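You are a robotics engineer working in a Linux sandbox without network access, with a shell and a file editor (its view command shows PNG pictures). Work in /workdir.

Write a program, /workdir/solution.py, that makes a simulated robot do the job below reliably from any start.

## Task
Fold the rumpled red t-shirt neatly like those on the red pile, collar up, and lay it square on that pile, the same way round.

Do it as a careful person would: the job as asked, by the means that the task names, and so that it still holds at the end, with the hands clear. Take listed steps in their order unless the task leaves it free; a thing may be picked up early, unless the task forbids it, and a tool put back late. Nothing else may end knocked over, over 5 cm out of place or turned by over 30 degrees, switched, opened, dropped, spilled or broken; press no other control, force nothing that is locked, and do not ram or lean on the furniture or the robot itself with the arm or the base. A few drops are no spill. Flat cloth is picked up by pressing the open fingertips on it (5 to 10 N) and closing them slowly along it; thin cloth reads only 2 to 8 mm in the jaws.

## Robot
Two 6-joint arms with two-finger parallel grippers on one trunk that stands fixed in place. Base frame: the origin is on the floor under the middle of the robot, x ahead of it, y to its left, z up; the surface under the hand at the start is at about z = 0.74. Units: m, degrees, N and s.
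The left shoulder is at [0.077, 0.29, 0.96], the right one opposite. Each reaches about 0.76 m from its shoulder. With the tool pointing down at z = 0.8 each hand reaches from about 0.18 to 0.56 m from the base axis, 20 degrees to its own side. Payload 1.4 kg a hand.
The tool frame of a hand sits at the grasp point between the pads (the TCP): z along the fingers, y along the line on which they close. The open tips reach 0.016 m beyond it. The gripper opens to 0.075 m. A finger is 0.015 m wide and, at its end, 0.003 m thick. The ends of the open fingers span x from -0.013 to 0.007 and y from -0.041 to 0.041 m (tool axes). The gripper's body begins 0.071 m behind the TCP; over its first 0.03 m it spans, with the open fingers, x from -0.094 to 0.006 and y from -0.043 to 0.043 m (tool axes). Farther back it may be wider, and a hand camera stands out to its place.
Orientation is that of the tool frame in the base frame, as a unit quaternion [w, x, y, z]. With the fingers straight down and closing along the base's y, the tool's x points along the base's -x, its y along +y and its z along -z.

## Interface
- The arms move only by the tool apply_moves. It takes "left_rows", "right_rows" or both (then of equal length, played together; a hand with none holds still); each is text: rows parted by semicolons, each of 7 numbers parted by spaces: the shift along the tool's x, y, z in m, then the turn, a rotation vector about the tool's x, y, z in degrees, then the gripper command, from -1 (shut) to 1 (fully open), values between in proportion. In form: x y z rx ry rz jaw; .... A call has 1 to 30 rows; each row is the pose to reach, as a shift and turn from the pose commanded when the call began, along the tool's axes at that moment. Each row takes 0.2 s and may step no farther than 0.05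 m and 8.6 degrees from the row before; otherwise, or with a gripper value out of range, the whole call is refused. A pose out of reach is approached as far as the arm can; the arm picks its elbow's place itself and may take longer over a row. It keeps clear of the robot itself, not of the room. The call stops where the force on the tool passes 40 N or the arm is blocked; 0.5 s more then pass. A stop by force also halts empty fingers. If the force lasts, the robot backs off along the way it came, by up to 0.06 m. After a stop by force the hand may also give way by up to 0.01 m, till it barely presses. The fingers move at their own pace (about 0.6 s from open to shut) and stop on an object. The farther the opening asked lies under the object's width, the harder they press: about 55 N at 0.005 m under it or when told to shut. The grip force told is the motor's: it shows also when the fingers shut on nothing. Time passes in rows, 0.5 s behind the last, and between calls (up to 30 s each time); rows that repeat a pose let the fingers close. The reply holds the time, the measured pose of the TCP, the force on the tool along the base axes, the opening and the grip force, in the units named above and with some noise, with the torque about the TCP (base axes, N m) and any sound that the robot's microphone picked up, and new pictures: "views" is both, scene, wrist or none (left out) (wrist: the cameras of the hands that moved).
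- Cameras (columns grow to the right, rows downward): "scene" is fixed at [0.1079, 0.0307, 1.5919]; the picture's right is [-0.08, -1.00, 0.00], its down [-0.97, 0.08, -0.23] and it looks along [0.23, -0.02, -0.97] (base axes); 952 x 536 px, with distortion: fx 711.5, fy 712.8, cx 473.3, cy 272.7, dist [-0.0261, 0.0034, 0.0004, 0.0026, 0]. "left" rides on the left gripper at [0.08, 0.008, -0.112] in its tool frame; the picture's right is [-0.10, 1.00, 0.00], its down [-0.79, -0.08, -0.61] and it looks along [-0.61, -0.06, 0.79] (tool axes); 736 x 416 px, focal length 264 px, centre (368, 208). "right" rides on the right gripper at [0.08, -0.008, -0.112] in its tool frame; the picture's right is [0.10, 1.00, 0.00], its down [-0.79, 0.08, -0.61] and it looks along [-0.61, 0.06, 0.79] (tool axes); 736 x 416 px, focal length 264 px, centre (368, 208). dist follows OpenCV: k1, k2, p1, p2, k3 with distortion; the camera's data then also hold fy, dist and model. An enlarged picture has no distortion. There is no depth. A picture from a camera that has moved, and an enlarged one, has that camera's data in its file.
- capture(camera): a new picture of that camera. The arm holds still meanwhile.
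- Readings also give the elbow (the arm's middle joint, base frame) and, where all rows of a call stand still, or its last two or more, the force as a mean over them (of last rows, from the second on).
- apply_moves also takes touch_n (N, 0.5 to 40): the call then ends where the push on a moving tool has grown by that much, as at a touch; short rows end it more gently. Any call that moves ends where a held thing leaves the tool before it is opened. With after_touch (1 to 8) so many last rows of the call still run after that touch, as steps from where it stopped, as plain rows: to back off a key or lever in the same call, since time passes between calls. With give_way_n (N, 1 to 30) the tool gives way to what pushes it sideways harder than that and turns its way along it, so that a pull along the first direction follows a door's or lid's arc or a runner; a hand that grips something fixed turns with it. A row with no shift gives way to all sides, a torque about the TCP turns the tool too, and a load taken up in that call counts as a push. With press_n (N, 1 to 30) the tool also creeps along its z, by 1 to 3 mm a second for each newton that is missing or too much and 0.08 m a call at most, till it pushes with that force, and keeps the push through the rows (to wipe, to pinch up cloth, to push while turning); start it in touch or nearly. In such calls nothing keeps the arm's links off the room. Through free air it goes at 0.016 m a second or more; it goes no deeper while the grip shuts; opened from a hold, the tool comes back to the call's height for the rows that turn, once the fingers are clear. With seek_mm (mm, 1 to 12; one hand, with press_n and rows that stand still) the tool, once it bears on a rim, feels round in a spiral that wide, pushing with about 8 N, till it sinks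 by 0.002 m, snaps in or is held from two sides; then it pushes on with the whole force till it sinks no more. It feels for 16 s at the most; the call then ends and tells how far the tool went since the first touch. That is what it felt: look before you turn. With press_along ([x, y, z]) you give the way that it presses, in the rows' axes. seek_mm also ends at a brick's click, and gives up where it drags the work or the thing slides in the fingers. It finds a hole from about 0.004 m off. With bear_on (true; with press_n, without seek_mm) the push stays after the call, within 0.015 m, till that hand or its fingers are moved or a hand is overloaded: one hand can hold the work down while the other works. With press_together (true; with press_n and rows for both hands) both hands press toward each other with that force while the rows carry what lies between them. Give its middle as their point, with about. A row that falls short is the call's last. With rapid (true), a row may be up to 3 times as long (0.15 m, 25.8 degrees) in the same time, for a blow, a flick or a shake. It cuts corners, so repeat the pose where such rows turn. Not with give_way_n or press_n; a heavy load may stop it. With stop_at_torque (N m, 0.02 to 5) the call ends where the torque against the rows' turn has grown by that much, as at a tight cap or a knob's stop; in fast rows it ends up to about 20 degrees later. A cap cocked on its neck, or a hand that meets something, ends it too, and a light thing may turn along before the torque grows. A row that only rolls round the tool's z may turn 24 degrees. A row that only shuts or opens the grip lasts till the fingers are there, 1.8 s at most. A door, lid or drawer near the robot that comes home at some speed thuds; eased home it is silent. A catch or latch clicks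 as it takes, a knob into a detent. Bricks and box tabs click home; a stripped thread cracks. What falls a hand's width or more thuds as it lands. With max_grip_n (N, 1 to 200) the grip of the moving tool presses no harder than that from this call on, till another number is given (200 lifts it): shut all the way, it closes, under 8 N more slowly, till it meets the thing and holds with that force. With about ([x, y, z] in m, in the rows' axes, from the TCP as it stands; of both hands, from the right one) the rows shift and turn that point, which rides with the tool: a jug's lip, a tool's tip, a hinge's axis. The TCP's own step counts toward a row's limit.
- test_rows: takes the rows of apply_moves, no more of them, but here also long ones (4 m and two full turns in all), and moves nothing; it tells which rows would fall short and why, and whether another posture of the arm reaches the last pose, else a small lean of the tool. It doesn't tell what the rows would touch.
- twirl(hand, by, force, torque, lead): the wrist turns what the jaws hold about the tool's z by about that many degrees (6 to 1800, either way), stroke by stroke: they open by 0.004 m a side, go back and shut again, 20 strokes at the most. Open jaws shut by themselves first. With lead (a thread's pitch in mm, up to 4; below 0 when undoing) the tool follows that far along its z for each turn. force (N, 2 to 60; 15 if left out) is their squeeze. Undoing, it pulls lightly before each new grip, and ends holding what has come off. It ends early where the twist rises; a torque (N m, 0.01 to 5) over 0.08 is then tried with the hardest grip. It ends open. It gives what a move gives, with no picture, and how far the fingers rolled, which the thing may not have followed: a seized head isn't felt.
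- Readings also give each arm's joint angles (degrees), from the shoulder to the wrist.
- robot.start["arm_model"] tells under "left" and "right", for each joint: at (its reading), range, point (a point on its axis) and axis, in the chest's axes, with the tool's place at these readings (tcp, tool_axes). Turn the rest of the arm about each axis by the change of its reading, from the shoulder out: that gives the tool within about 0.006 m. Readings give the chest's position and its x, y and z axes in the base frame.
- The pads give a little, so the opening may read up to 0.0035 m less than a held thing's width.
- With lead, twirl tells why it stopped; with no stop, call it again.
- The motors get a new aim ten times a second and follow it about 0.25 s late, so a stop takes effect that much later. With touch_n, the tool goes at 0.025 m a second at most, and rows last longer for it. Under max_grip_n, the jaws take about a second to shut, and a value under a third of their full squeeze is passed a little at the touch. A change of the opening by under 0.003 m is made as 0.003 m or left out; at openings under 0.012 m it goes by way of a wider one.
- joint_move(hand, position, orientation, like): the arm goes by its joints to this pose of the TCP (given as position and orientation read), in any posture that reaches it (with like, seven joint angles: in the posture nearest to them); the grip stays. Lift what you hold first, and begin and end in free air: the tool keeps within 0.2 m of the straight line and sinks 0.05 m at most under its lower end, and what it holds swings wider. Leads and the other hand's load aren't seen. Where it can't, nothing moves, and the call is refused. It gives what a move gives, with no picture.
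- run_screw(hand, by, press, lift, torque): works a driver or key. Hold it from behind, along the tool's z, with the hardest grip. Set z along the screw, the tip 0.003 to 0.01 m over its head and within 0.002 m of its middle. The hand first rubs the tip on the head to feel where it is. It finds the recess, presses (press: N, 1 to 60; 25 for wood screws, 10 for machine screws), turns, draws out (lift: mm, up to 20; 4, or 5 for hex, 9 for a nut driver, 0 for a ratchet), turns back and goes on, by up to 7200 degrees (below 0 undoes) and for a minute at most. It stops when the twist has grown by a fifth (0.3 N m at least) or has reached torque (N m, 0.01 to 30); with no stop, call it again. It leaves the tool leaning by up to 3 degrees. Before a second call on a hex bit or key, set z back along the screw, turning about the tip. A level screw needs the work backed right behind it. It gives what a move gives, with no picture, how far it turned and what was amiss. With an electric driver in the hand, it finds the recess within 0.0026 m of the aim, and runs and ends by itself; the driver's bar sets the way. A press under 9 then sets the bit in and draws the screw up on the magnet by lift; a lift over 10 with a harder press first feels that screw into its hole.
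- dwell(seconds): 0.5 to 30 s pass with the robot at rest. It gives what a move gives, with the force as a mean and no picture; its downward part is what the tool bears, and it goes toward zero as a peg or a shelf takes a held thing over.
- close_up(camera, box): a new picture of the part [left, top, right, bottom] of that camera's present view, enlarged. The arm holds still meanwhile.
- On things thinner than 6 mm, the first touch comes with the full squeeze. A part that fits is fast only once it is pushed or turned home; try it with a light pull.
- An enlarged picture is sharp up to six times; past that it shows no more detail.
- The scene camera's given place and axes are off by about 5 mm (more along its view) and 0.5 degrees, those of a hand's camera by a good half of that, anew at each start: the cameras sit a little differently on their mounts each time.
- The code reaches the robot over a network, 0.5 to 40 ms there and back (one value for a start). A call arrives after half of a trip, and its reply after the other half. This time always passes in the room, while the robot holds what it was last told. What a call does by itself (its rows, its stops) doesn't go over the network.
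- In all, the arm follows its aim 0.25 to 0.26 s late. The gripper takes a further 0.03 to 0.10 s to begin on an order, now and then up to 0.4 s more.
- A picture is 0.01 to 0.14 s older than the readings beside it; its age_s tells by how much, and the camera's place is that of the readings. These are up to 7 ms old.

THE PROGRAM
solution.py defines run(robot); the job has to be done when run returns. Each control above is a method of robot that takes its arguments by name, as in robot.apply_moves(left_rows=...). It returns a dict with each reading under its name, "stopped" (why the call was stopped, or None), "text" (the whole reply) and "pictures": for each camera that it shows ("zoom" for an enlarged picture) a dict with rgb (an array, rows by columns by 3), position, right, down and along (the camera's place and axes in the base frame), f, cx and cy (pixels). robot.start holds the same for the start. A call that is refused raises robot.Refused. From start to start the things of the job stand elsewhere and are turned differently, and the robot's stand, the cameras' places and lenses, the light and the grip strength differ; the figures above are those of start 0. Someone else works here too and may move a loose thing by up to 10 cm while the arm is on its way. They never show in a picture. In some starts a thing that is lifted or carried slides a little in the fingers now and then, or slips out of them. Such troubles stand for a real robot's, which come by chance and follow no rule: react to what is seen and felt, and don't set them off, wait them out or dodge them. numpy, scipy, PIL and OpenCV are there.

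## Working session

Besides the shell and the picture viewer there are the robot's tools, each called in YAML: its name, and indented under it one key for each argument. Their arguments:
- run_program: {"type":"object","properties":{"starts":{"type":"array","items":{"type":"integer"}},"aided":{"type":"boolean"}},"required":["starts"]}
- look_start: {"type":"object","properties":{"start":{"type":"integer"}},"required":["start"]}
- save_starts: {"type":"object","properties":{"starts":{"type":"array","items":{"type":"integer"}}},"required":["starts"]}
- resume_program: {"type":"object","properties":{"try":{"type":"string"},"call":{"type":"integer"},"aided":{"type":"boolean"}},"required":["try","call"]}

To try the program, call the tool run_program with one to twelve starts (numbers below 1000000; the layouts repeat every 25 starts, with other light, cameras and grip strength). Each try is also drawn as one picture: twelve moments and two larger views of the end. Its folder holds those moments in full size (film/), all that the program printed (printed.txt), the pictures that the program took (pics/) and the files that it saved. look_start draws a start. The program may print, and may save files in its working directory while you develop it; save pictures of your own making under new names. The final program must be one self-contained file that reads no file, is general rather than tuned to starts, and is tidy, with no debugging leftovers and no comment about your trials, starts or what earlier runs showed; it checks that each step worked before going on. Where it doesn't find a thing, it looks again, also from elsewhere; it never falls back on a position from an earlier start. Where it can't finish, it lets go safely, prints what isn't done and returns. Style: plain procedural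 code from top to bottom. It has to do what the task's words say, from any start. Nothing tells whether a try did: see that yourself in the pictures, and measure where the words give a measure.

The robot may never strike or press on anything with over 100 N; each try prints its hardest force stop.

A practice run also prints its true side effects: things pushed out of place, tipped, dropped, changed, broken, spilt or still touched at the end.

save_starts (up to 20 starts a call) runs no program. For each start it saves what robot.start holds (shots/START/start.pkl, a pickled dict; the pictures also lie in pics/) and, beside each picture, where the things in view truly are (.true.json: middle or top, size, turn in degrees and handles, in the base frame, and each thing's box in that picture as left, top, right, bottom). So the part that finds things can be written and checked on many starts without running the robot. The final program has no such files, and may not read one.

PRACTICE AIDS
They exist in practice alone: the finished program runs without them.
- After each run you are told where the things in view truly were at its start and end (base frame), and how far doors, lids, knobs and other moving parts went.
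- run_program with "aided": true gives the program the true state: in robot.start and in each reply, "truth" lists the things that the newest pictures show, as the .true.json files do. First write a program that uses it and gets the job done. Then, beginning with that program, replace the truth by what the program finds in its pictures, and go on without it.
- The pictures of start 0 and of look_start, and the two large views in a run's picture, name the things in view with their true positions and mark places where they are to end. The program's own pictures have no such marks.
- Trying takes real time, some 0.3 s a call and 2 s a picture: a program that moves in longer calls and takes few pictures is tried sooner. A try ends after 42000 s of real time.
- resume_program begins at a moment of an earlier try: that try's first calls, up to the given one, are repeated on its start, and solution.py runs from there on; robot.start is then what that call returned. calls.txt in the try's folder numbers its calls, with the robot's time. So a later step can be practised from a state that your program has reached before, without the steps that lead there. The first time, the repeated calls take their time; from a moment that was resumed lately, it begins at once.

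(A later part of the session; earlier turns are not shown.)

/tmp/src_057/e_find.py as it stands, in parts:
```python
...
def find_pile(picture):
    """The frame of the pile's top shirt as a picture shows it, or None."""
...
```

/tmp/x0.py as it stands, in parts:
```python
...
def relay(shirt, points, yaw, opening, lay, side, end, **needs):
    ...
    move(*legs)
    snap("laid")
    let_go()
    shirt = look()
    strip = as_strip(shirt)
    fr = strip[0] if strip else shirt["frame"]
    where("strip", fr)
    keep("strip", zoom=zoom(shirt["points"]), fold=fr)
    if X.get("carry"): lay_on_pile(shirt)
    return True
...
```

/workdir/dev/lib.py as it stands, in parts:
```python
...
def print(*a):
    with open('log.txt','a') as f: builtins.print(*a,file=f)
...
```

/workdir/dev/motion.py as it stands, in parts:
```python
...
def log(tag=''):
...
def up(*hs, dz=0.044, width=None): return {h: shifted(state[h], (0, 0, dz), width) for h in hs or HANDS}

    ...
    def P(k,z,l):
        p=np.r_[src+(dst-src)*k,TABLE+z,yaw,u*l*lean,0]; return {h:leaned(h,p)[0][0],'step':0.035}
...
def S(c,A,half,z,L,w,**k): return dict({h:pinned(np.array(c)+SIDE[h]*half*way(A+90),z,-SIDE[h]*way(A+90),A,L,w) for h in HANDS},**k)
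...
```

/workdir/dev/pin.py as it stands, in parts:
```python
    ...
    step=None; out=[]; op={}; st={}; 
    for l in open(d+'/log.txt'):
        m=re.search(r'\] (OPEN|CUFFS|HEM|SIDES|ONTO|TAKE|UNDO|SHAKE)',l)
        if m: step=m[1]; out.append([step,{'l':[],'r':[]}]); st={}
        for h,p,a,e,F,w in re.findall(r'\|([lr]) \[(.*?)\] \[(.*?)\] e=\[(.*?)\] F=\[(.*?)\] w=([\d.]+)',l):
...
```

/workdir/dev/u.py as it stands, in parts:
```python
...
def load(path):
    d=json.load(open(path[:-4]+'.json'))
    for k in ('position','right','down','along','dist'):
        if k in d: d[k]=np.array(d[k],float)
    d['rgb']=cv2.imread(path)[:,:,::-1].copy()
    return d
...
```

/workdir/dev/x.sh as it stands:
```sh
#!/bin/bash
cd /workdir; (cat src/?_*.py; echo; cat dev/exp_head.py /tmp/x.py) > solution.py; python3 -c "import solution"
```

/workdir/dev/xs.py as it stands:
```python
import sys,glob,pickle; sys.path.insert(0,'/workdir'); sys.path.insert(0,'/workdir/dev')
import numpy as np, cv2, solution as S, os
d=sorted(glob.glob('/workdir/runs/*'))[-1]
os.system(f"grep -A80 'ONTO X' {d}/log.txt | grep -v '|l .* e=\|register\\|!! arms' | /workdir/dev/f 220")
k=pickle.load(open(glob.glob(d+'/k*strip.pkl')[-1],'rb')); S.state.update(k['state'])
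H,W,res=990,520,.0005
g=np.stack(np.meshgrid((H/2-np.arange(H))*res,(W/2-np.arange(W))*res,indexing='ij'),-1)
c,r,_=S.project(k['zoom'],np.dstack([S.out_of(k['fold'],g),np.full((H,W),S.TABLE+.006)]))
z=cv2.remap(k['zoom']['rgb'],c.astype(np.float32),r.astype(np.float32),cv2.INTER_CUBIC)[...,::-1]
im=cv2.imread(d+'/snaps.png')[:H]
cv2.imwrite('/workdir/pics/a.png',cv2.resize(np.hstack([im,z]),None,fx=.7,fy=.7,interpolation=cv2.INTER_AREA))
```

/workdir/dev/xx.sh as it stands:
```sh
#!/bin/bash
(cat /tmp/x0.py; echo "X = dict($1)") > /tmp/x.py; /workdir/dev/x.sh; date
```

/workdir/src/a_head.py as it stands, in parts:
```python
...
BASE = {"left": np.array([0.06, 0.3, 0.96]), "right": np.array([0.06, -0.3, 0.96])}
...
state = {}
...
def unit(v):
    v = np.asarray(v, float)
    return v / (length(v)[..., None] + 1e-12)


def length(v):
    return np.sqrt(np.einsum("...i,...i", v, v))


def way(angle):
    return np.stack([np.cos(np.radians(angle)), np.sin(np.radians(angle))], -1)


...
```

```bash
cd /workdir; python3 dev/xs.py
```

```text
[1|90.8] ONTO X {'skew': -30 'along': 15 'across': 3 'again': 1 'unskew': 30}
[1|90.8] stance {'left': ([-10 25 -4]) 'right': ([125 -23 33])} [(15 13) (11 7) (199 99) (194 94)]
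[2|90.8] WHERE flat [-248 153 2] [-245 -152 3] [98 -227 14] [79 157 2] [-23 0 5] [169 15 2]
[54|102.5] bias {'left': ([.003 -.002 .001]) 'right': ([-.003 .002 .013])} {'left': ([88.545 -.  .]) 'right': ([88.545 -.  -.])}
[96|106.3] WHERE hung [-212 -11 117] [-190 -45 298] [111 -57 197] [113 -11 31] [11 -27 239] [212 -29 266]
[163|116.6] strip? [.479 .212 16.003] [.48 .21 15.63] widths [.165 .167 .164 .162 .164 .164 .164 .162 .16 .161 .158] ends [-.25 .177] neck [.152 -.008] []
[165|116.6] WHERE strip [-208 13 2] [-177 -51 1] [121 62 4] [98 -53 1] [12 3 8] [207 -2 2]/workdir/dev/xs.py:4: SyntaxWarning: invalid escape sequence '\|'
  os.system(f"grep -A80 'ONTO X' {d}/log.txt | grep -v '|l .* e=\|register\\|!! arms' | /workdir/dev/f 220")
```

View /workdir/pics/a.png

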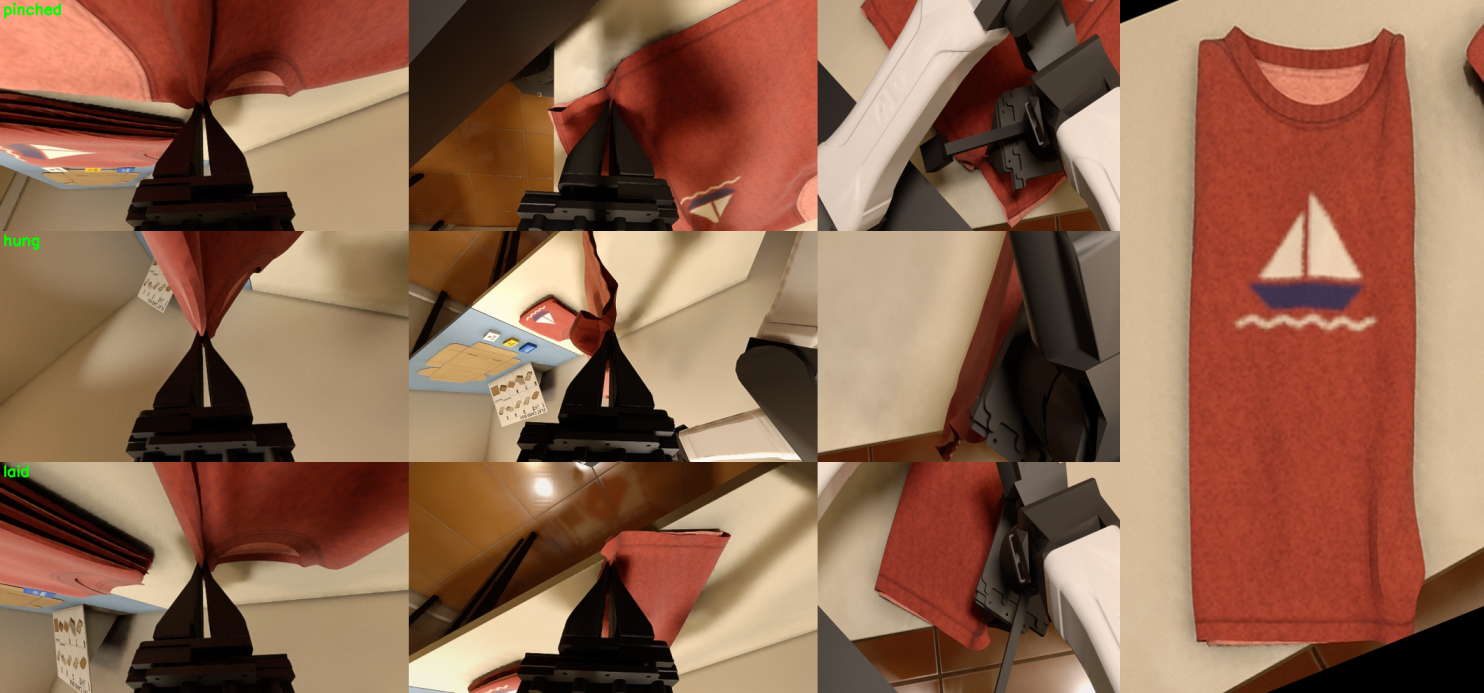

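```bash
cd /workdir; python3 - <<'E'
s=open('dev/xs.py').read()
import re
s=re.sub(r"os.system\(.*\n","""for l in open(d+'/log.txt'):
    if re.search('ONTO X|WHERE|strip\\\\?|JUDGE|marks|bias|!! (?!arms)',l) or '-v' in sys.argv and ' e=' in l: print(re.sub(r' +',' ',l.replace('array','').strip())[:230])
""",s).replace("solution as S, os","solution as S, os, re, lv")
s=s.replace("cv2.imwrite('/workdir/pics/a.png',cv2.resize(np.hstack([im,z])","""fin=glob.glob(d+'/k*final.pkl')
if fin:
    k=pickle.load(open(fin[-1],'rb')); S.state.update(k['state']); fr=S.find_pile(k['before'])
    z=np.hstack([z,np.vstack([cv2.resize(lv.box(lv.top(p,f,0.058),''),(495,495)) for p,f in ((k['zoom'],S.state['pile']),(k['after'],S.state['pile'] if fr is None else fr))])])
cv2.imwrite('/workdir/pics/a.png',cv2.resize(np.hstack([im[:,584:],z])""")
open('dev/xs.py','w').write(s)
E
sed -i 's/    if X.get("carry"): lay_on_pile(shirt)/    if X.get("carry"): lay_on_pile(shirt); where("pile", state["pile"])/' /tmp/x0.py
dev/xx.sh "skew=-30, along=15, across=3, again=1, unskew=30, dz=-0.009, carry=1"
```

```text
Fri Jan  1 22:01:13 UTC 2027
```

resume_program:
  try: "058_start5019"
  call: 56
  aided: true

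```text
start 5019: the program ran to its end; ended at 164 s after 59 calls; force stops 0; side effects: none; picture: runs/062_start5019/film.png
truly, at the start (base frame, m): red t-shirt middle [0.498, 0.231, 0.762], its own corners (two of the hem, then the upper outer ends) [[0.47, 0.182, 0.743], [0.497, 0.238, 0.742], [0.561, 0.2, 0.741], [0.394, 0.298, 0.742]], the middle of its top edge [0.514, 0.286, 0.742], 22% lying open; folded red t-shirt middle [0.658, 0.026, 0.771], turned -44.0 degrees
truly, at the end (base frame, m): red t-shirt middle [0.641, 0.019, 0.796], its own corners (two of the hem, then the upper outer ends) [[0.688, 0.102, 0.789], [0.749, 0.065, 0.788], [0.633, 0.094, 0.809], [0.714, 0.035, 0.791]], the middle of its top edge [0.718, 0.095, 0.791], 25% lying open; folded red t-shirt middle [0.658, 0.026, 0.771], turned -44.0 degrees; folded red t-shirt middle [0.671, 0.028, 0.75], turned -46.0 degrees; bolt pack middle [0.762, -0.224, 0.748], turned -38.0 degrees; fuse pack middle [0.815, -0.171, 0.748], turned -50.0 degrees; balancer pack middle [0.871, -0.115, 0.749], turned -41.0 degrees; flat card box inner wall middle [0.896, -0.246, 0.741], turned to -0.0 degrees (shut 90.0, open 0.0)
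truly, parts that move: flat card box inner wall turns from 90 (shut) to 0 (open) degrees: -0 at the start, -0 to -0 on the way, -0 at the end; flat card box wall top turns from 90 (shut) to 0 (open) degrees: -0 at the start, -0 to -0 on the way, -0 at the end; flat card box front wall turns from 90 (shut) to 0 (open) degrees: -0 at the start, -0 to -0 on the way, -0 at the end
```

```bash
cd /workdir; python3 dev/xs.py
```

```text
[1|90.8] ONTO X {'skew': -30, 'along': 15, 'across': 3, 'again': 1, 'unskew': 30, 'dz': -0.009, 'carry': 1}
[2|90.8] WHERE flat [-248 153 2] [-245 -152 3] [ 98 -227 14] [ 79 157 2] [-23 0 5] [169 15 2]
[70|103.1] bias {'left': ([ 0.003, -0.002, 0.001]), 'right': ([-0.003, 0.002, 0.004])} {'left': ([88.544, -0. , 0. ]), 'right': ([88.544, -0. , -0. ])}
[113|106.9] WHERE hung [-213 -5 113] [-191 -34 277] [118 -68 188] [112 -8 27] [ 12 -26 231] [212 -28 261]
[189|117.0] strip? [ 0.48 0.213 15.729] [ 0.481 0.211 14.222] widths [0.16 0.161 0.156 0.158 0.161 0.162 0.162 0.161 0.158 0.158 0.159] ends [-0.252 0.177] neck [ 0.152 -0.006] []
[190|117.0] WHERE strip [-206 2 2] [-181 -31 2] [121 57 4] [120 -73 1] [13 3 8] [207 -1 2]
[191|117.0] strip? [ 0.48 0.213 15.729] [ 0.481 0.211 14.222] widths [0.16 0.161 0.156 0.158 0.161 0.162 0.162 0.161 0.158 0.158 0.159] ends [-0.252 0.177] neck [ 0.152 -0.006] []
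[362|142.9] marks [ 0.089 -0.005] wanted [0.071, np.float64(-0.008339305005623476)]
[437|149.7] marks [ 0.071 -0.025] wanted [0.071, np.float64(-0.008339305005623476)]
[517|156.5] marks [0.077 0.002] wanted [0.071, np.float64(-0.008339305005623476)]
[534|164.3] JUDGE crease 20 size [214.99 183.328] low [-115.202 -83.848] high [99.789 99.48 ] out 2 neck [72.66 4.323] hull [-78.573 10.379] miss 11 [97.703 97.324]
[535|164.3] WHERE pile [79 36 49] [ 93 -34 48] [36 71 69] [ 47 -29 51] [-14 14 56] [94 9 51]/workdir/dev/xs.py:5: SyntaxWarning: invalid escape sequence '\?'
  if re.search('ONTO X|WHERE|strip\?|JUDGE|marks|bias|!! (?!arms)',l) or '-v' in sys.argv and ' e=' in l: print(re.sub(r' +',' ',l.replace('array','').strip())[:230])
```

View /workdir/pics/a.png

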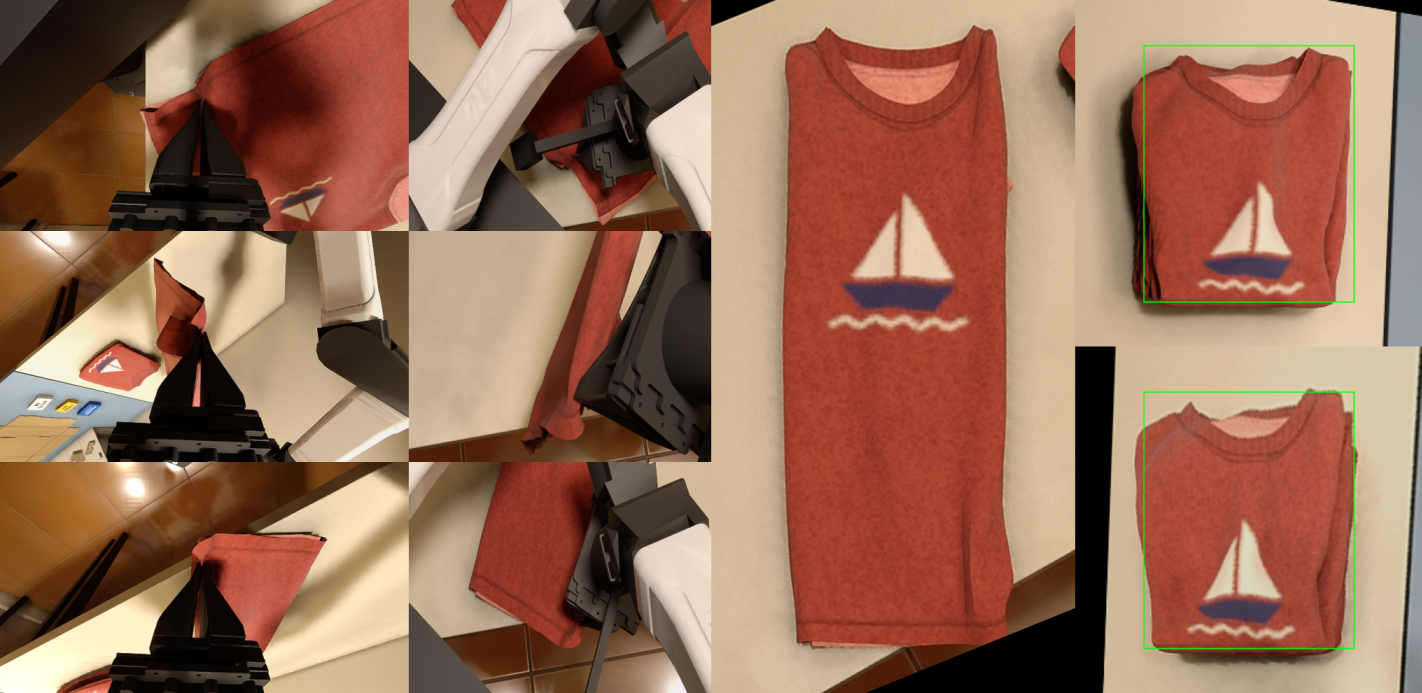

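```bash
cd /workdir; cat > /tmp/zz.py <<'E'
import re,glob,sys,numpy as np; sys.path.insert(0,'/workdir'); import solution as S
np.set_printoptions(precision=2,suppress=True,linewidth=200)
rx=re.compile(r"\|([lr]) \[([^\]]*)\] \[([^\]]*)\] e=\[([^\]]*)\] F=\[([^\]]*)\] w=([\d.]+)")
f=lambda s:np.array([float(x) for x in s.replace(',',' ').split()])
D=[]
for p in sum([sorted(glob.glob(f'/workdir/runs/{g}/log.txt')) for g in ('048_*','049_*','050_*','057_*','058_*')],[]):
    kind=None; last={}
    for l in open(p):
        m=re.search(r"\] (SIDES|HEM|CUFFS|OPEN|SHAKE|DRAW|ONTO|TAKE|DOUBLE)",l)
        if m: kind=m.group(1); n={'l':0,'r':0}
        for h,pos,ang,e,F,w in rx.findall(l):
            cur=(f(pos),f(ang),f(e),float(w))
            if h in last and last[h][3]>0.016 and cur[3]<0.012 and cur[0][2]<0.775 and kind in('SIDES','HEM'):
                q=last[h]; hand='left' if h=='l' else 'right'
                n[h]+=1
                if n[h]==1:
                    r=S.length(q[0][:2]-S.BASE[hand][:2]); out=S.unit(q[0][:2]-S.BASE[hand][:2])
                    D.append((p.split('/')[3]+h,kind,r,q[1][1:]@S.way(q[1][0]),q[1][1:]@S.way(q[1][0]+90),(q[0][2]-.74)*1e3,q[2][2],q[1][1:]@out))
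            last[h]=cur
keys=sorted({d[0] for d in D}); print(len(D),len(keys))
for feats in (lambda d:[d[2]-.45],lambda d:[d[2]-.45,max(d[3],0)/10,max(-d[3],0)/10,abs(d[4])/10],lambda d:[d[2]-.45,max(d[2]-.45,0),max(d[3],0)/10,max(-d[3],0)/10,max(-d[3]-20,0)/10,abs(d[4])/10,d[7]/10]):
    A=np.array([feats(d)+[d[0]==k for k in keys] for d in D],float); y=np.array([d[5] for d in D])
    c=np.linalg.lstsq(A,y,rcond=None)[0]; n=len(feats(D[0])); print(c[:n],'offsets',c[n:].mean().round(1),c[n:].std().round(1),'res',(y-A@c).std().round(2))
for d in D:
    if '058' in d[0] and d[0][-1]=='r': print(d[0],d[1],np.array(d[2:]))
E
python3 /tmp/zz.py
```

```text
236 58
[12.08] offsets 4.7 4.2 res 2.88
[ 3.68  1.02  2.36 -2.21] offsets 2.5 4.1 res 2.34
[ 12.33 -40.09   2.21   2.94   0.62  -1.53  -0.15] offsets 3.4 4.2 res 2.25
058_start5014r HEM [ 0.52  4.95 -4.06 10.    6.    2.96]
058_start5014r SIDES [ 0.57 41.11  0.04 24.   10.   22.19]
058_start5014r HEM [ 0.68 47.16 -0.83 24.   10.   45.62]
058_start5014r SIDES [  0.56 -16.97   4.24  18.    12.    11.86]
058_start5014r HEM [ 0.55 -5.93 -4.1  11.    7.    6.19]
058_start5014r SIDES [ 0.59 41.23 -0.65 24.   10.   23.66]
058_start5019r HEM [ 0.53 -0.43 -4.1  10.    7.    4.05]
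058_start5019r SIDES [ 0.59 40.    0.61 18.    6.   24.03]
058_start5019r HEM [ 0.59 40.13 -3.11 16.    6.   24.25]
058_start5019r SIDES [  0.57 -35.53   4.42  15.     5.    22.39]
058_start5019r HEM [ 0.57 25.24 -0.3  11.    6.   24.43]
058_start5019r SIDES [ 0.59 35.61  0.1  17.    6.   20.13]
058_start5022r HEM [ 0.47 -0.28 -1.98  3.    5.   -1.73]
058_start5022r SIDES [  0.59 -39.13   6.23  13.     5.    21.64]
058_start5022r HEM [  0.49 -20.66  -3.01   7.     5.     0.1 ]
058_start5022r SIDES [  0.6  -38.16   1.33  10.     6.    20.07]
058_start5022r HEM [0.47 0.   0.   3.   5.   0.  ]
058_start5022r HEM [  0.52 -31.88  -2.15   9.     8.     2.86]
058_start5022r SIDES [  0.54 -15.56  -4.24   5.     5.     2.7 ]
058_start5047r HEM [ 0.46 -0.24 -1.99  3.    4.   -1.77]
058_start5047r SIDES [  0.59 -38.12   2.58  11.     5.    18.27]
058_start5047r HEM [  0.41 -15.44  -1.64   6.     4.    -2.17]
058_start5047r SIDES [  0.59 -33.19   2.7    9.     7.    18.96]
058_start5201r HEM [0.36 0.   2.   1.   3.   1.27]
058_start5201r SIDES [  0.38 -10.31   3.29   3.     4.     0.89]
058_start5201r SIDES [ 0.61 41.3   0.75 20.    6.   35.05]
058_start5209r HEM [  0.52 -10.29  -0.35   4.     4.     1.45]
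058_start5209r SIDES [  0.55 -20.61   0.39   6.     5.     8.  ]
058_start5209r HEM [ 0.57 35.77 -0.9   6.    4.   23.17]
058_start5209r HEM [  0.5  -20.09   1.25   4.     4.     3.69]
058_start5209r HEM [  0.5  -20.22   1.14   5.     4.     1.86]
058_start5209r SIDES [  0.59 -30.46   1.06   8.     6.    16.03]
058_start5209r HEM [ 0.55 24.4  -0.86  5.    4.   12.92]
058_start5209r SIDES [  0.58 -30.41   0.18   7.     5.    15.93]
```

```bash
cd /workdir; cat > /tmp/zc.py <<'E'
import re,glob,sys,numpy as np; sys.path.insert(0,'/workdir'); import solution as S
np.set_printoptions(precision=0,suppress=True,linewidth=200)
rx=re.compile(r"\|([lr]) \[([^\]]*)\] \[([^\]]*)\] e=\[([^\]]*)\] F=\[([^\]]*)\] w=([\d.]+)")
f=lambda s:np.array([float(x) for x in s.replace(',',' ').split()])
for p in sum([sorted(glob.glob(f'/workdir/runs/{g}/log.txt')) for g in sys.argv[1:]],[]):
    kind=None; last={}; up={'l':[],'r':[]}
    for l in open(p):
        m=re.search(r"\] (SIDES|HEM|CUFFS|OPEN|SHAKE|DRAW|ONTO|TAKE|DOUBLE)",l)
        if m: kind=m.group(1); P={}; M=[]; E=None
        if 'marks' in l and kind=='ONTO':
            g=re.search(r'marks \[([^\]]*)\] wanted \[([\d.]+), np.float64\(([^)]*)\)',l)
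            M.append((f(g.group(1))-[float(g.group(2)),float(g.group(3))])*1e3 if g else None)
            if E is None: E={h:last[h] for h in 'lr'}
        if 'JUDGE' in l and len(P)==2:
            print(p.split('start')[1][:4],*[f"| {h} z {P[h][0]:2.0f} lean {P[h][1]:2.0f} w {P[h][2]:.1f} up {np.mean(up[h]):2.0f} end z {(E[h][0][2]-.74)*1e3:2.0f} lean {S.length(E[h][1][1:]):2.0f}" for h in 'lr'],*M,re.search(r'out \S+',l).group(0),re.search(r'miss \S+',l).group(0))
        for h,pos,ang,e,F,w in rx.findall(l):
            cur=(f(pos),f(ang),f(e),float(w))
            if h in last and last[h][3]>0.016 and cur[3]<0.015 and cur[0][2]<0.78:
                q=last[h]; z=(q[0][2]-.74)*1e3; L=S.length(q[1][1:])
                if kind=='ONTO': P[h]=(z,L,cur[3]*1e3)
                if kind in('HEM','SIDES'): up[h].append(z-.22*L)
            last[h]=cur
E
python3 /tmp/zc.py '048_*' '049_*' '050_*' '057_*' '058_*' 2>&1 | cut -c1-220
```

```text
1306 | l z 12 lean 42 w 6.5 up  0 end z 75 lean 71 | r z  7 lean 30 w 6.8 up  0 end z 59 lean 15 [-7. -7.] out 8 miss 12
1309 | l z 13 lean 27 w 6.7 up  2 end z 65 lean 73 | r z 11 lean 41 w 6.2 up -1 end z 65 lean 33 [ -7. -20.] [ 7. -2.] out 3 miss 42
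1312 | l z 10 lean 42 w 6.9 up -1 end z 66 lean 46 | r z  9 lean 27 w 6.9 up  1 end z 63 lean 36 [ 0. -2.] out 2 miss 17
1702 | l z 11 lean 42 w 8.4 up  1 end z 69 lean 46 | r z  8 lean 32 w 12.2 up  1 end z 61 lean 36 [1. 7.] out 4 miss 24
1715 | l z  2 lean 42 w 8.4 up -10 end z 55 lean 45 | r z  9 lean 32 w 6.5 up  3 end z 61 lean 35 [  0. -19.] [1. 0.] out 6 miss 30
1715 | l z  5 lean 42 w 8.2 up -3 end z 58 lean 61 | r z 10 lean 42 w 8.4 up  1 end z 60 lean 10 [  0. -14.] [ 0. -8.] out 12 miss 18
2013 | l z  9 lean 42 w 7.4 up -1 end z 68 lean 42 | r z  2 lean 25 w 8.1 up -2 end z 52 lean 32 [-1. -3.] out 9 miss 25
2013 | l z 10 lean 42 w 7.4 up -1 end z 67 lean 42 | r z  2 lean 26 w 8.4 up -3 end z 53 lean 32 [  2. -16.] [1. 3.] out 5 miss 17
2014 | l z  9 lean 25 w 5.6 up  2 end z 61 lean 81 | r z 28 lean 35 w 13.6 up 11 end z 64 lean 28 [10.  8.] out 3 miss 31
2020 | l z 12 lean 43 w 7.3 up  2 end z 68 lean 46 | r z  9 lean 27 w 6.9 up  1 end z 60 lean 35 [3. 3.] out 15 miss 25
2020 | l z 10 lean 40 w 7.3 up  1 end z 73 lean 65 | r z 16 lean 43 w 7.9 up  2 end z 69 lean 28 [  1. -27.] [2. 3.] out 17 miss 31
2022 | l z  6 lean 26 w 7.5 up -2 end z 58 lean 81 | r z  0 lean 36 w 7.8 up -4 end z 49 lean 21 [-2.  3.] out 3 miss 38
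3009 | l z 11 lean 21 w 7.1 up  1 end z 60 lean 80 | r z  9 lean 37 w 7.5 up -1 end z 60 lean 28 [-26.   1.] [4. 3.] out 4 miss 19
3014 | l z 10 lean 27 w 7.5 up  2 end z 63 lean 76 | r z 21 lean 45 w 6.2 up 11 end z 71 lean 30 [16. -7.] [ 2. -4.] out 7 miss 28
3014 | l z 10 lean 26 w 7.0 up  2 end z 61 lean 80 | r z 20 lean 39 w 4.3 up 11 end z 71 lean 52 [12. -9.] [ 4. -6.] out 6 miss 36
3014 | l z  9 lean 26 w 5.8 up  2 end z 59 lean 82 | r z 22 lean 43 w 7.4 up 11 end z 70 lean 29 [ 16. -13.] [ 0. -7.] out 15 miss 39
3019 | l z  8 lean 41 w 6.7 up  3 end z 62 lean 46 | r z 30 lean 35 w 8.0 up  6 end z 60 lean 55 [ 4. 10.] out 10 miss 16
3020 | l z 11 lean 41 w 8.1 up  1 end z 70 lean 45 | r z 11 lean 32 w 7.6 up  0 end z 64 lean 32 [11. -6.] out 7 miss 12
3022 | l z  7 lean 32 w 5.8 up -2 end z 62 lean 77 | r z -2 lean 41 w 5.4 up -2 end z 47 lean 22 [-29. -12.] [33. 27.] [ 6. 26.] out 12 miss 25
3711 | l z -1 lean 42 w 8.5 up -4 end z 57 lean 47 | r z  8 lean 32 w 7.9 up  2 end z 62 lean 37 [ 6. -1.] out 8 miss 11
3711 | l z  0 lean 42 w 9.5 up -4 end z 57 lean 47 | r z  9 lean 32 w 12.5 up  2 end z 59 lean 37 [2. 0.] out 10 miss 10
4109 | l z  6 lean 36 w 8.0 up -2 end z 59 lean 59 | r z  8 lean 42 w 6.8 up  2 end z 61 lean 32 [ -4. -14.] [ 1. -3.] out 9 miss 21
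4114 | l z  2 lean 42 w 8.0 up -1 end z 56 lean 51 | r z 22 lean 43 w 7.6 up 11 end z 74 lean 52 [11. 10.] out 8 miss 31
4119 | l z  8 lean 42 w 7.5 up -1 end z 66 lean 59 | r z 16 lean 42 w 7.8 up  6 end z 68 lean 52 [15.  6.] None out 9 miss 24
4122 | l z  9 lean 42 w 7.3 up -1 end z 64 lean 46 | r z  3 lean 32 w 7.8 up  3 end z 50 lean 31 [ 2. -1.] out 5 miss 27
4147 | l z  5 lean 21 w 8.1 up  1 end z 76 lean 67 | r z  1 lean 41 w 8.1 up -2 end z 61 lean 57 [ 15. -39.] [30.  0.] [ 15. -10.] out 28 miss 55
5014 | l z  2 lean 43 w 8.3 up -1 end z 56 lean 51 | r z 24 lean 42 w 7.9 up 13 end z 74 lean 52 [22.  4.] [ 5. -2.] out 8 miss 24
5014 | l z  2 lean 37 w 5.9 up -2 end z 45 lean 45 | r z 25 lean 38 w 7.9 up 14 end z 67 lean 56 [ 12. -10.] [8. 1.] out 14 miss 46
5019 | l z  8 lean 41 w 7.6 up -0 end z 65 lean 51 | r z 18 lean 41 w 7.1 up  9 end z 71 lean 52 [11.  0.] out 3 miss 30
5019 | l z  7 lean 36 w 7.6 up -1 end z 62 lean 55 | r z 18 lean 42 w 7.1 up  9 end z 72 lean 51 [ 8. -8.] out 9 miss 24
5019 | l z  8 lean 41 w 7.6 up -1 end z 64 lean 51 | r z 19 lean 41 w 6.9 up  8 end z 73 lean 52 [13. -8.] [ 10. -14.] [ 0. -5.] out 8 miss 15
5022 | l z 10 lean 42 w 8.5 up -0 end z 65 lean 46 | r z  3 lean 31 w 14.1 up  3 end z 54 lean 31 [-1.  9.] out 7 miss 41
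5047 | l z  9 lean 41 w 8.4 up -1 end z 64 lean 45 | r z  3 lean 36 w 8.1 up  2 end z 52 lean 40 [-3. 14.] [-1.  2.] out 1 miss 16
5201 | l z  7 lean 41 w 6.6 up  0 end z 65 lean 46 | r z 16 lean 29 w 6.3 up  4 end z 68 lean 36 [ 8. -4.] out 2 miss 10
5209 | l z  7 lean 41 w 6.6 up -2 end z 61 lean 57 | r z  9 lean 40 w 8.0 up  0 end z 64 lean 37 [-6. -1.] out 7 miss 13
```

```bash
cd /workdir; sed -n 50,125p runs/058_start5209/log.txt | grep -v "line?\|strip?" | dev/f 330 | head -70
```

```text
[630|56.6] |l [.212 .535 1.092] [-. 20 19] e=[-1 -3 -2] F=[.4 -2.5 -3.4] w=.0018 |r [.21 .125 1.099] [. 10 30] e=[-1 -. -2] F=[2.2 5.2 3.7] w=.0024 
[639|57.3] |l [.212 .544 1.092] [-. 20 19] e=[-1 -4 -2] F=[-1.1 -4.1 -5.2] w=.0018 |r [.211 .116 1.099] [. 10 30] e=[. . -2] F=[2.8 5.6 4.4] w=.0024 
[704|61.7] |l [.542 .543 .753] [-5 30 29] e=[-. -3 -1] F=[-6.9 -1.9 2.4] w=.0018 |r [.539 .119 .761] [-3 29 20] e=[-2 1 .] F=[-11.2 -8.3 1.4] w=.0024 
[732|66.4] |l [.2 .559 .959] [-6 -. -.] e=[. -1 -1] F=[1.6 2.0 .2] w=.0336 |r [.141 -.58 .961] [-4 -. -.] e=[1 -. 1] F=[-1.1 1.4 -1.8] w=.0343 
[733|66.4] HEM {'left': ([.244 .477]) 'right': ([.242 .193])} .057834051374706326
[734|66.4] plan [.243 .335 -.509] -> [.225 .32 -7.5] side 1 cost 8.4
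[734|66.4] stance {'left': ([-1 . -.]) 'right': ([-31 -9 5])} [(8 2) (9 3) (11 5) (12 5)]
[737|70.8] |l [.246 .469 .801] [-1 -. -.] e=[. . 1] F=[-.8 .7 2.0] w=.0458 |r [.242 .185 .801] [-30 . 10] e=[-1 1 1] F=[-.8 -.8 2.9] w=.0434 
[738|70.8] register left offset [.006 -.012 .001] [2.5 1 2.3] fit .99
[738|70.8] register right offset [.004 -.008 .] [.2 .4 .9] fit .78
[739|71.8] |l [.25 .465 .79] [-. . -2] e=[-. -. .] F=[3.1 2.3 -1.9] w=.0458 |r [.247 .183 .79] [-31 -8 5] e=[. -1 -.] F=[-7.2 -10.3 .5] w=.0434 
[744|73.3] |l [.249 .465 .743] [-1 . -2] e=[-1 -. .] F=[-3.0 -1.5 2.5] w=.0458 |r [.247 .184 .746] [-31 -8 5] e=[. . 1] F=[3.2 5.7 .4] w=.0434 
[751|74.1] |l [.249 .464 .741] [-1 -. -2] e=[-1 -. 1] F=[-1.9 -.6 3.4] w=.0458 |r [.247 .184 .744] [-31 -8 5] e=[. . 3] F=[2.4 5.1 2.8] w=.043 
[759|74.8] |l [.249 .464 .741] [-1 -. -2] e=[-1 -1 3] F=[-1.9 -1.2 10.0] w=.0455 |r [.246 .185 .744] [-31 -9 5] e=[-1 1 4] F=[-.3 .2 4.3] w=.043 
[779|75.9] |l [.245 .461 .741] [-. -1 -3] e=[-3 -4 2] F=[3.3 .7 3.6] w=.0028 |r [.246 .192 .745] [-31 -9 7] e=[1 7 4] F=[3.3 5.8 3.8] w=.0032 
[791|76.6] |l [.247 .461 .764] [-. -. -3] e=[-2 -4 -1] F=[1.3 .3 -2.8] w=.0028 |r [.247 .188 .764] [-31 -9 6] e=[1 4 -1] F=[-.6 .5 -1.9] w=.0032 
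[860|81.1] |l [.68 .39 1.173] [-40 70 19] e=[-1 -2 -3] F=[9.5 -.8 5.1] w=.0028 |r [.639 .116 1.174] [-66 79 31] e=[-2 2 -5] F=[-5.9 -3.8 -3.0] w=.0028 
[869|81.8] |l [.682 .395 1.174] [-41 70 18] e=[1 -6 -2] F=[-6.4 -2.5 -4.6] w=.0028 |r [.637 .109 1.172] [-65 78 31] e=[-3 5 -7] F=[8.4 8.5 2.9] w=.0028 
[945|87.4] |l [.248 .448 .749] [-8 -. -1] e=[-2 -5 -.] F=[.7 -1.1 1.4] w=.0028 |r [.213 .172 .755] [-38 1 12] e=[3 6 1] F=[2.6 7.6 -2.7] w=.0028 
[961|92.1] |l [.2 .56 .96] [-7 . .] e=[-. . .] F=[-1.9 -2.6 -2.5] w=.0339 |r [.142 -.58 .959] [-37 . -.] e=[2 -. -1] F=[-2.3 3.0 -3.6] w=.0336 
[962|92.1] flat? [.158 .001] [.315 .321 .322 .323]
[962|92.1] plan [.397 .216 -96.316] -> [.45 .16 -75] side -1 cost 25.1
[962|92.1] SIDES [.438 .289 -7.519] {'left': ([.584 .195]) 'right': ([.211 .236])} 4.57301934596609 25.09603254048154
[963|92.1] stance {'left': ([-8 25 -3]) 'right': ([-38 -16 12])} [(5 3) (8 4) (77 71) (79 72)]
[963|92.1] !! arms -.007
[966|96.6] |l [.589 .184 .802] [-4 20 -20] e=[1 -. 2] F=[-1.9 .8 3.2] w=.0367 |r [.216 .231 .802] [-36 -. 20] e=[. . 2] F=[-.3 -.2 3.6] w=.0367 
[967|96.6] register left offset [.001 -.009 -.002] [-.7 -.8 .7] fit 1.0
[967|96.6] register right offset [.004 -.01 .] [-1.3 . .8] fit .99
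[967|96.6] !! arms -.002
[968|97.8] |l [.581 .186 .789] [-7 25 -3] e=[-. 1 -1] F=[3.9 -1.1 -.6] w=.0367 |r [.218 .229 .791] [-38 -15 13] e=[1 -1 1] F=[-6.4 -11.3 .9] w=.0367 
[975|99.1] |l [.582 .186 .751] [-7 25 -3] e=[. -. 2] F=[1.3 .1 2.9] w=.0367 |r [.217 .229 .748] [-38 -15 13] e=[-. -1 .] F=[-3.8 -4.7 1.1] w=.0367 
[984|99.8] |l [.582 .186 .749] [-7 25 -3] e=[. . 1] F=[-.3 -1.0 2.4] w=.0367 |r [.217 .229 .747] [-38 -15 13] e=[-. -. 2] F=[.1 .1 2.3] w=.0367 
[993|100.5] |l [.582 .186 .747] [-7 25 -3] e=[. . 2] F=[.6 .2 .3] w=.0367 |r [.215 .23 .747] [-37 -16 13] e=[-2 1 4] F=[2.8 4.7 3.4] w=.0367 
[1002|101.2] |l [.582 .186 .745] [-7 25 -3] e=[-. -. 2] F=[-.5 .7 1.8] w=.0367 |r [.215 .231 .746] [-38 -16 13] e=[-2 1 5] F=[-1.5 -3.9 4.4] w=.0367 
[1010|102.0] |l [.582 .186 .742] [-7 25 -3] e=[-. . 2] F=[.2 -.1 1.1] w=.0367 
[1018|102.7] |l [.582 .186 .74] [-7 25 -3] e=[. . 2] F=[-.6 -1.1 2.3] w=.0367 
[1025|103.4] |l [.583 .186 .739] [-7 25 -3] e=[1 -. 3] F=[-2.2 .4 2.6] w=.0367 
[1031|104.1] |l [.584 .186 .738] [-7 25 -3] e=[3 -. 4] F=[-3.0 1.1 5.0] w=.0367 
[1053|105.7] |l [.585 .185 .738] [-7 26 -3] e=[5 -1 4] F=[-2.9 .3 3.7] w=.0035 |r [.213 .234 .746] [-37 -17 14] e=[-2 3 5] F=[3.5 3.4 3.8] w=.0035 
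[1065|106.4] |l [.581 .186 .764] [-7 25 -3] e=[-. 1 -1] F=[-2.4 .0 -2.6] w=.0035 |r [.216 .23 .763] [-37 -16 13] e=[-1 . -2] F=[1.1 3.7 -2.5] w=.0032 
[1066|106.4] !! arms .002
[1099|109.0] |l [.641 .17 1.066] [26 49 -10] e=[-1 -. -1] F=[-10.9 .2 -5.0] w=.0032 |r [.28 .073 1.076] [-14 -. 30] e=[1 . -2] F=[1.3 1.5 -2.1] w=.0032 
[1108|109.7] |l [.648 .172 1.066] [26 49 -10] e=[-4 -1 -1] F=[-7.2 .9 -1.5] w=.0032 |r [.272 .07 1.076] [-14 1 30] e=[4 . -1] F=[6.1 3.7 3.6] w=.0032 
[1182|115.3] |l [.638 .202 .75] [13 29 10] e=[-3 . -.] F=[-13.4 2.1 1.7] w=.0032 |r [.266 .1 .76] [-15 -20 10] e=[2 1 -1] F=[-3.2 -1.9 .9] w=.0032 
[1201|119.8] |l [.199 .561 .961] [14 . .] e=[-1 1 1] F=[3.9 4.2 2.1] w=.0343 |r [.138 -.581 .96] [-15 -. -.] e=[-2 -1 -.] F=[2.3 -3.0 -.4] w=.0343 
[1202|119.8] flat? [.152 .009] [.183 .174 .171 .166]
[1202|119.8] DOUBLE BACK [.468 .233 15.767]
[1202|119.8] plan [.432 .223 15.767] -> [.33 .28 -22.5] side 1 cost .5
[1202|119.8] stance {'left': ([106 8 -29]) 'right': ([91 -1 40])} [(2 1) (27 20) (2 1) (27 20)]
[1205|124.0] |l [.42 .267 .8] [105 10 -30] e=[1 . .] F=[.1 -1.2 2.7] w=.0493 |r [.45 .162 .801] [91 . 40] e=[. 1 1] F=[1.0 .3 1.8] w=.05 
[1206|124.7] |l [.42 .266 .791] [105 8 -29] e=[1 -. 1] F=[-3.7 -1.3 2.2] w=.0493 |r [.45 .161 .789] [91 -. 40] e=[. . -1] F=[-10.0 -8.4 1.5] w=.05 
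[1217|125.8] |l [.421 .267 .752] [106 8 -29] e=[1 . 1] F=[-1.3 -.2 2.1] w=.0493 |r [.45 .16 .754] [91 -. 40] e=[. -1 .] F=[1.3 1.8 1.6] w=.05 
[1230|126.5] |l [.421 .267 .751] [106 8 -29] e=[1 -. 2] F=[-1.5 -.6 3.9] w=.0493 |r [.45 .16 .75] [91 -. 40] e=[1 -. -1] F=[5.4 5.0 .0] w=.05 
[1253|127.3] |l [.421 .265 .75] [106 9 -30] e=[2 -1 3] F=[-.9 -.1 4.6] w=.0493 |r [.45 .162 .748] [91 -1 40] e=[1 1 2] F=[-7.1 -7.4 4.7] w=.05 
[1284|128.0] |l [.421 .265 .749] [106 9 -30] e=[2 -2 5] F=[-1.3 2.0 7.2] w=.0493 |r [.45 .162 .748] [91 -1 41] e=[1 2 4] F=[-4.3 -3.9 3.8] w=.05 
[1315|128.7] |r [.45 .164 .748] [91 -1 41] e=[1 3 5] F=[-1.9 -1.2 5.6] w=.05 
[1351|129.9] |l [.423 .262 .751] [106 9 -30] e=[3 -3 5] F=[3.1 1.6 -.1] w=.0059 |r [.453 .165 .749] [91 -. 42] e=[4 6 6] F=[8.5 8.9 -.6] w=.0056 
[1368|130.6] |l [.421 .266 .766] [105 8 -29] e=[2 -1 1] F=[3.1 1.0 -3.8] w=.0053 |r [.449 .161 .763] [91 -1 40] e=[-1 . -2] F=[2.3 1.8 -1.7] w=.0049 
[1426|133.2] |l [.543 .24 1.046] [70 29 -10] e=[-3 -1 -1] F=[.1 .7 -3.3] w=.0049 |r [.507 .14 1.043] [49 30 50] e=[. . -3] F=[11.1 8.8 3.3] w=.0046 
[1441|134.0] |l [.545 .244 1.048] [69 29 -11] e=[-5 -6 1] F=[-5.2 -2.4 -2.8] w=.0049 |r [.504 .134 1.045] [49 30 51] e=[1 3 -.] F=[-3.6 -1.1 -3.3] w=.0046 
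[1510|137.6] |l [.355 .323 .769] [68 . -21] e=[1 -2 1] F=[2.2 .0 .0] w=.0049 |r [.312 .22 .768] [55 20 21] e=[1 4 2] F=[.6 .3 2.8] w=.0046 
[1538|142.3] |l [.2 .561 .96] [68 -. .] e=[. 1 -.] F=[-.6 -1.6 -2.4] w=.0339 |r [.142 -.582 .96] [-4 -. -.] e=[2 -2 -.] F=[-.9 1.0 -2.5] w=.0336 
[1539|142.3] flat? [.149 .011] [. . . .179]
[1539|142.3] CUFFS {'left': ([.527 .311]) 'right': ([.446 .135])} 1.073026283978173 [0 0]
[1539|142.3] plan [.486 .223 -24.776] -> [.555 .34 .] side -1 cost 9.6
[1540|142.3] stance {'left': ([-15 . -.]) 'right': ([. 30 .])} [(5 1) (6 2) (12 7) (13 7)]
[1543|146.5] |l [.536 .313 .802] [-15 10 -.] e=[1 -. 2] F=[-2.9 .3 1.9] w=.0189 |r [.444 .114 .801] [-1 10 20] e=[1 1 1] F=[-.4 .1 3.0] w=.0189 
```

```bash
cd /workdir; grep -n "would meet\|out of reach\|stopped\|measured one" runs/05[078]_*/log.txt | sed -E 's/e=\[[^]]*\] F=\[[^]]*\] w=[0-9.]*//g' | dev/f 420 | head -20; grep -n -B7 -A3 "would meet" runs/058_start5209/log.txt | grep -v "line?\|strip?" | dev/f 300 | head -50
```

```text
runs/050_start3014/log.txt:117:[2438|149.6] |l [.438 .293 .792] [26 -19 -10] |r [.344 .25 .791] [26 35 19] ['left hand out of reach approached as far as the arm can: row 4 (row 4: the arm would meet the other arm; short by .007 m and 3.0 degrees)']
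runs/050_start3014/log.txt:224:[3925|287.9] |l [.304 .474 .789] [-23 . -.] |r [.184 .236 .79] [-38 -13 14] ["right hand out of reach approached as far as the arm can: row 1 (row 1: the arm would meet the robot's body; short by .004 m and 1.0 degrees)"]
runs/050_start3014/log.txt:354:[5239|458.8] |l [.293 .476 .744] [-19 -1 -1] |r [.219 .274 .764] [132 -25 35] ["right hand out of reach approached as far as the arm can: row 4 (row 4: the arm would meet the robot's body; short by .009 m and .0 degrees)"]
runs/050_start3014/log.txt:355:[5246|459.5] |l [.296 .483 .762] [-19 -1 -2] |r [.219 .274 .765] [132 -25 35] ["right hand out of reach approached as far as the arm can: row 1 (row 1: the arm would meet the robot's body; short by .012 m and 3.0 degrees)"]
runs/050_start3014/log.txt:356:[5253|460.3] |l [.3 .489 .765] [-19 -. -1] |r [.219 .274 .765] [132 -25 35] ["right hand out of reach approached as far as the arm can: row 1 (row 1: the arm would meet the robot's body; short by .021 m and 3.0 degrees)"]
runs/050_start3019/log.txt:14:[312|16.8] |l [.397 .152 .849] [16 . -.] ['left hand out of reach approached as far as the arm can: row 10 (row 10: the arm would meet the other arm; short by .036 m and 1.0 degrees)']
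runs/050_start3019/log.txt:16:[351|18.0] |l [.397 .152 .848] [16 . -.] ['left hand out of reach approached as far as the arm can: row 1 (row 1: the arm would meet the other arm; short by .034 m and 1.0 degrees)']
runs/050_start3019/log.txt:18:[371|18.8] |l [.397 .152 .848] [16 . -.] ['left hand out of reach approached as far as the arm can: row 1 (row 1: the arm would meet the other arm; short by .03 m and .0 degrees)']
runs/050_start3019/log.txt:20:[398|19.5] |l [.397 .152 .848] [16 . -.] ['left hand out of reach approached as far as the arm can: row 1 (row 1: the arm would meet the other arm; short by .029 m and .0 degrees)']
runs/050_start3019/log.txt:22:[425|20.2] |l [.397 .152 .848] [16 . -.] ['left hand out of reach approached as far as the arm can: row 1 (row 1: the arm would meet the other arm; short by .044 m and 1.0 degrees)']
runs/057_start4119/log.txt:92:[1159|113.6] |l [.6 .201 .819] [-3 26 -12] |r [.225 .246 .81] [129 -17 31] ['right hand out of reach approached as far as the arm can: row 2 (row 2: the arm would meet the other arm; short by .017 m and 3.0 degrees)']
runs/057_start4147/log.txt:386:[4397|466.9] |l [.573 -.025 .816] [98 67 -8] |r [.643 -.12 .801] [135 40 40] ['left hand out of reach approached as far as the arm can: row 14 (row 14: joint 6 at its end (1 is at the shoulder); short by .01 m and 3.0 degrees)']
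runs/057_start4147/log.txt:389:[4411|467.7] |l [.572 -.027 .812] [98 66 -5] |r [.641 -.125 .794] [135 40 40] ['left hand out of reach approached as far as the arm can: row 1 (row 1: joint 6 at its end (1 is at the shoulder); short by .009 m and 4.0 degrees)']
runs/058_start5014/log.txt:484:[5513|594.5] |l [.429 .239 .741] [-71 11 -36] |r [.454 .19 .765] [-73 -8 37] ['right hand out of reach approached as far as the arm can: row 1 (row 1: joint 6 at its end (1 is at the shoulder); short by .005 m and 1.0 degrees)']
runs/058_start5019/log.txt:200:[2799|239.7] |l [.443 .466 .799] [-128 72 -49] |r [.331 .23 .835] [-38 17 14] ['left hand out of reach approached as far as the arm can: row 21 (row 21: joint 4 6 at its end (1 is at the shoulder); short by .01 m and 6.0 degrees)']
runs/058_start5019/log.txt:202:[2817|240.8] |l [.43 .478 .811] [-124 74 -45] |r [.321 .216 .859] [-37 16 12] ['left hand out of reach approached as far as the arm can: row 3 (row 3: joint 4 6 at its end (1 is at the shoulder); short by .01 m and 3.0 degrees)']
runs/058_start5209/log.txt:198:[2476|232.7] |l [.565 .178 .841] [-11 30 -.] |r [.204 .237 .84] [-37 -. 20] ['right hand out of reach approached as far as the arm can: row 16 (row 16: the arm would meet the other arm; short by .006 m and .0 degrees)']
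runs/058_start5209/log.txt:209:[2483|240.8] |l [.564 .176 .839] [-11 30 -.] |r [.209 .236 .84] [-38 -. 20] ['right hand out of reach approached as far as the arm can: row 16 (row 16: the arm would meet the other arm; short by .008 m and .0 degrees)']
191-[2473|228.4] flat? [.154 .004] [.302 .312 .315 .319]
194-[2473|228.4] plan [.377 .217 -99.504] -> [.45 .16 -75] side -1 cost 25.1
195-[2473|228.4] SIDES [.412 .284 -9.321] {'left': ([.56  .186]) 'right': ([.195 .248])} 7.568694656522512 25.11352289755014
196-[2473|228.4] stance {'left': ([-9 20 -3]) 'right': ([-39 -15 13])} [(5 3) (25 21) (66 61) (184 84)]
197-[2473|228.4] !! arms -.009
198:[2476|232.7] |l [.565 .178 .841] [-11 30 -.] e=[. . .] F=[-7.6 2.4 -.9] w=.0367 |r [.204 .237 .84] [-37 -. 20] e=[. . .] F=[-4.3 -8.2 -.4] w=.0367 ['right hand out of reach approached as far as the arm can: row 16 (row 16: the arm would meet the other arm; short by .006 m and .0 degrees)']
199-[2476|232.7] !! arms -.008
200-[2479|236.6] |l [.2 .559 .959] [-8 . -.] e=[. -1 -1] F=[1.1 .4 -2.8] w=.0339 |r [.137 -.579 .964] [-37 . -.] e=[-3 1 4] F=[1.1 -2.1 -1.3] w=.0339 
202-[2480|236.6] flat? [.153 .004] [.304 .312 .315 .319]
205-[2480|236.6] plan [.377 .217 -99.479] -> [.45 .16 -75] side -1 cost 25.1
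206-[2480|236.6] SIDES [.412 .284 -9.215] {'left': ([.56  .187]) 'right': ([.195 .248])} 7.562746646792811 25.114374203843298
207-[2480|236.6] stance {'left': ([-9 20 -3]) 'right': ([-39 -15 13])} [(5 3) (25 21) (66 61) (184 84)]
208-[2480|236.6] !! arms -.009
209:[2483|240.8] |l [.564 .176 .839] [-11 30 -.] e=[. . .] F=[-2.6 1.8 2.0] w=.0367 |r [.209 .236 .84] [-38 -. 20] e=[. . .] F=[.6 -.4 .5] w=.0367 ['right hand out of reach approached as far as the arm can: row 16 (row 16: the arm would meet the other arm; short by .008 m and .0 degrees)']
210-[2483|240.8] !! arms -.009
211-[2485|244.7] |l [.201 .558 .958] [-8 . .] e=[1 -2 -2] F=[1.2 1.2 1.9] w=.0339 |r [.136 -.581 .96] [-38 . -.] e=[-4 -1 .] F=[.8 -1.3 -.4] w=.0339 
```

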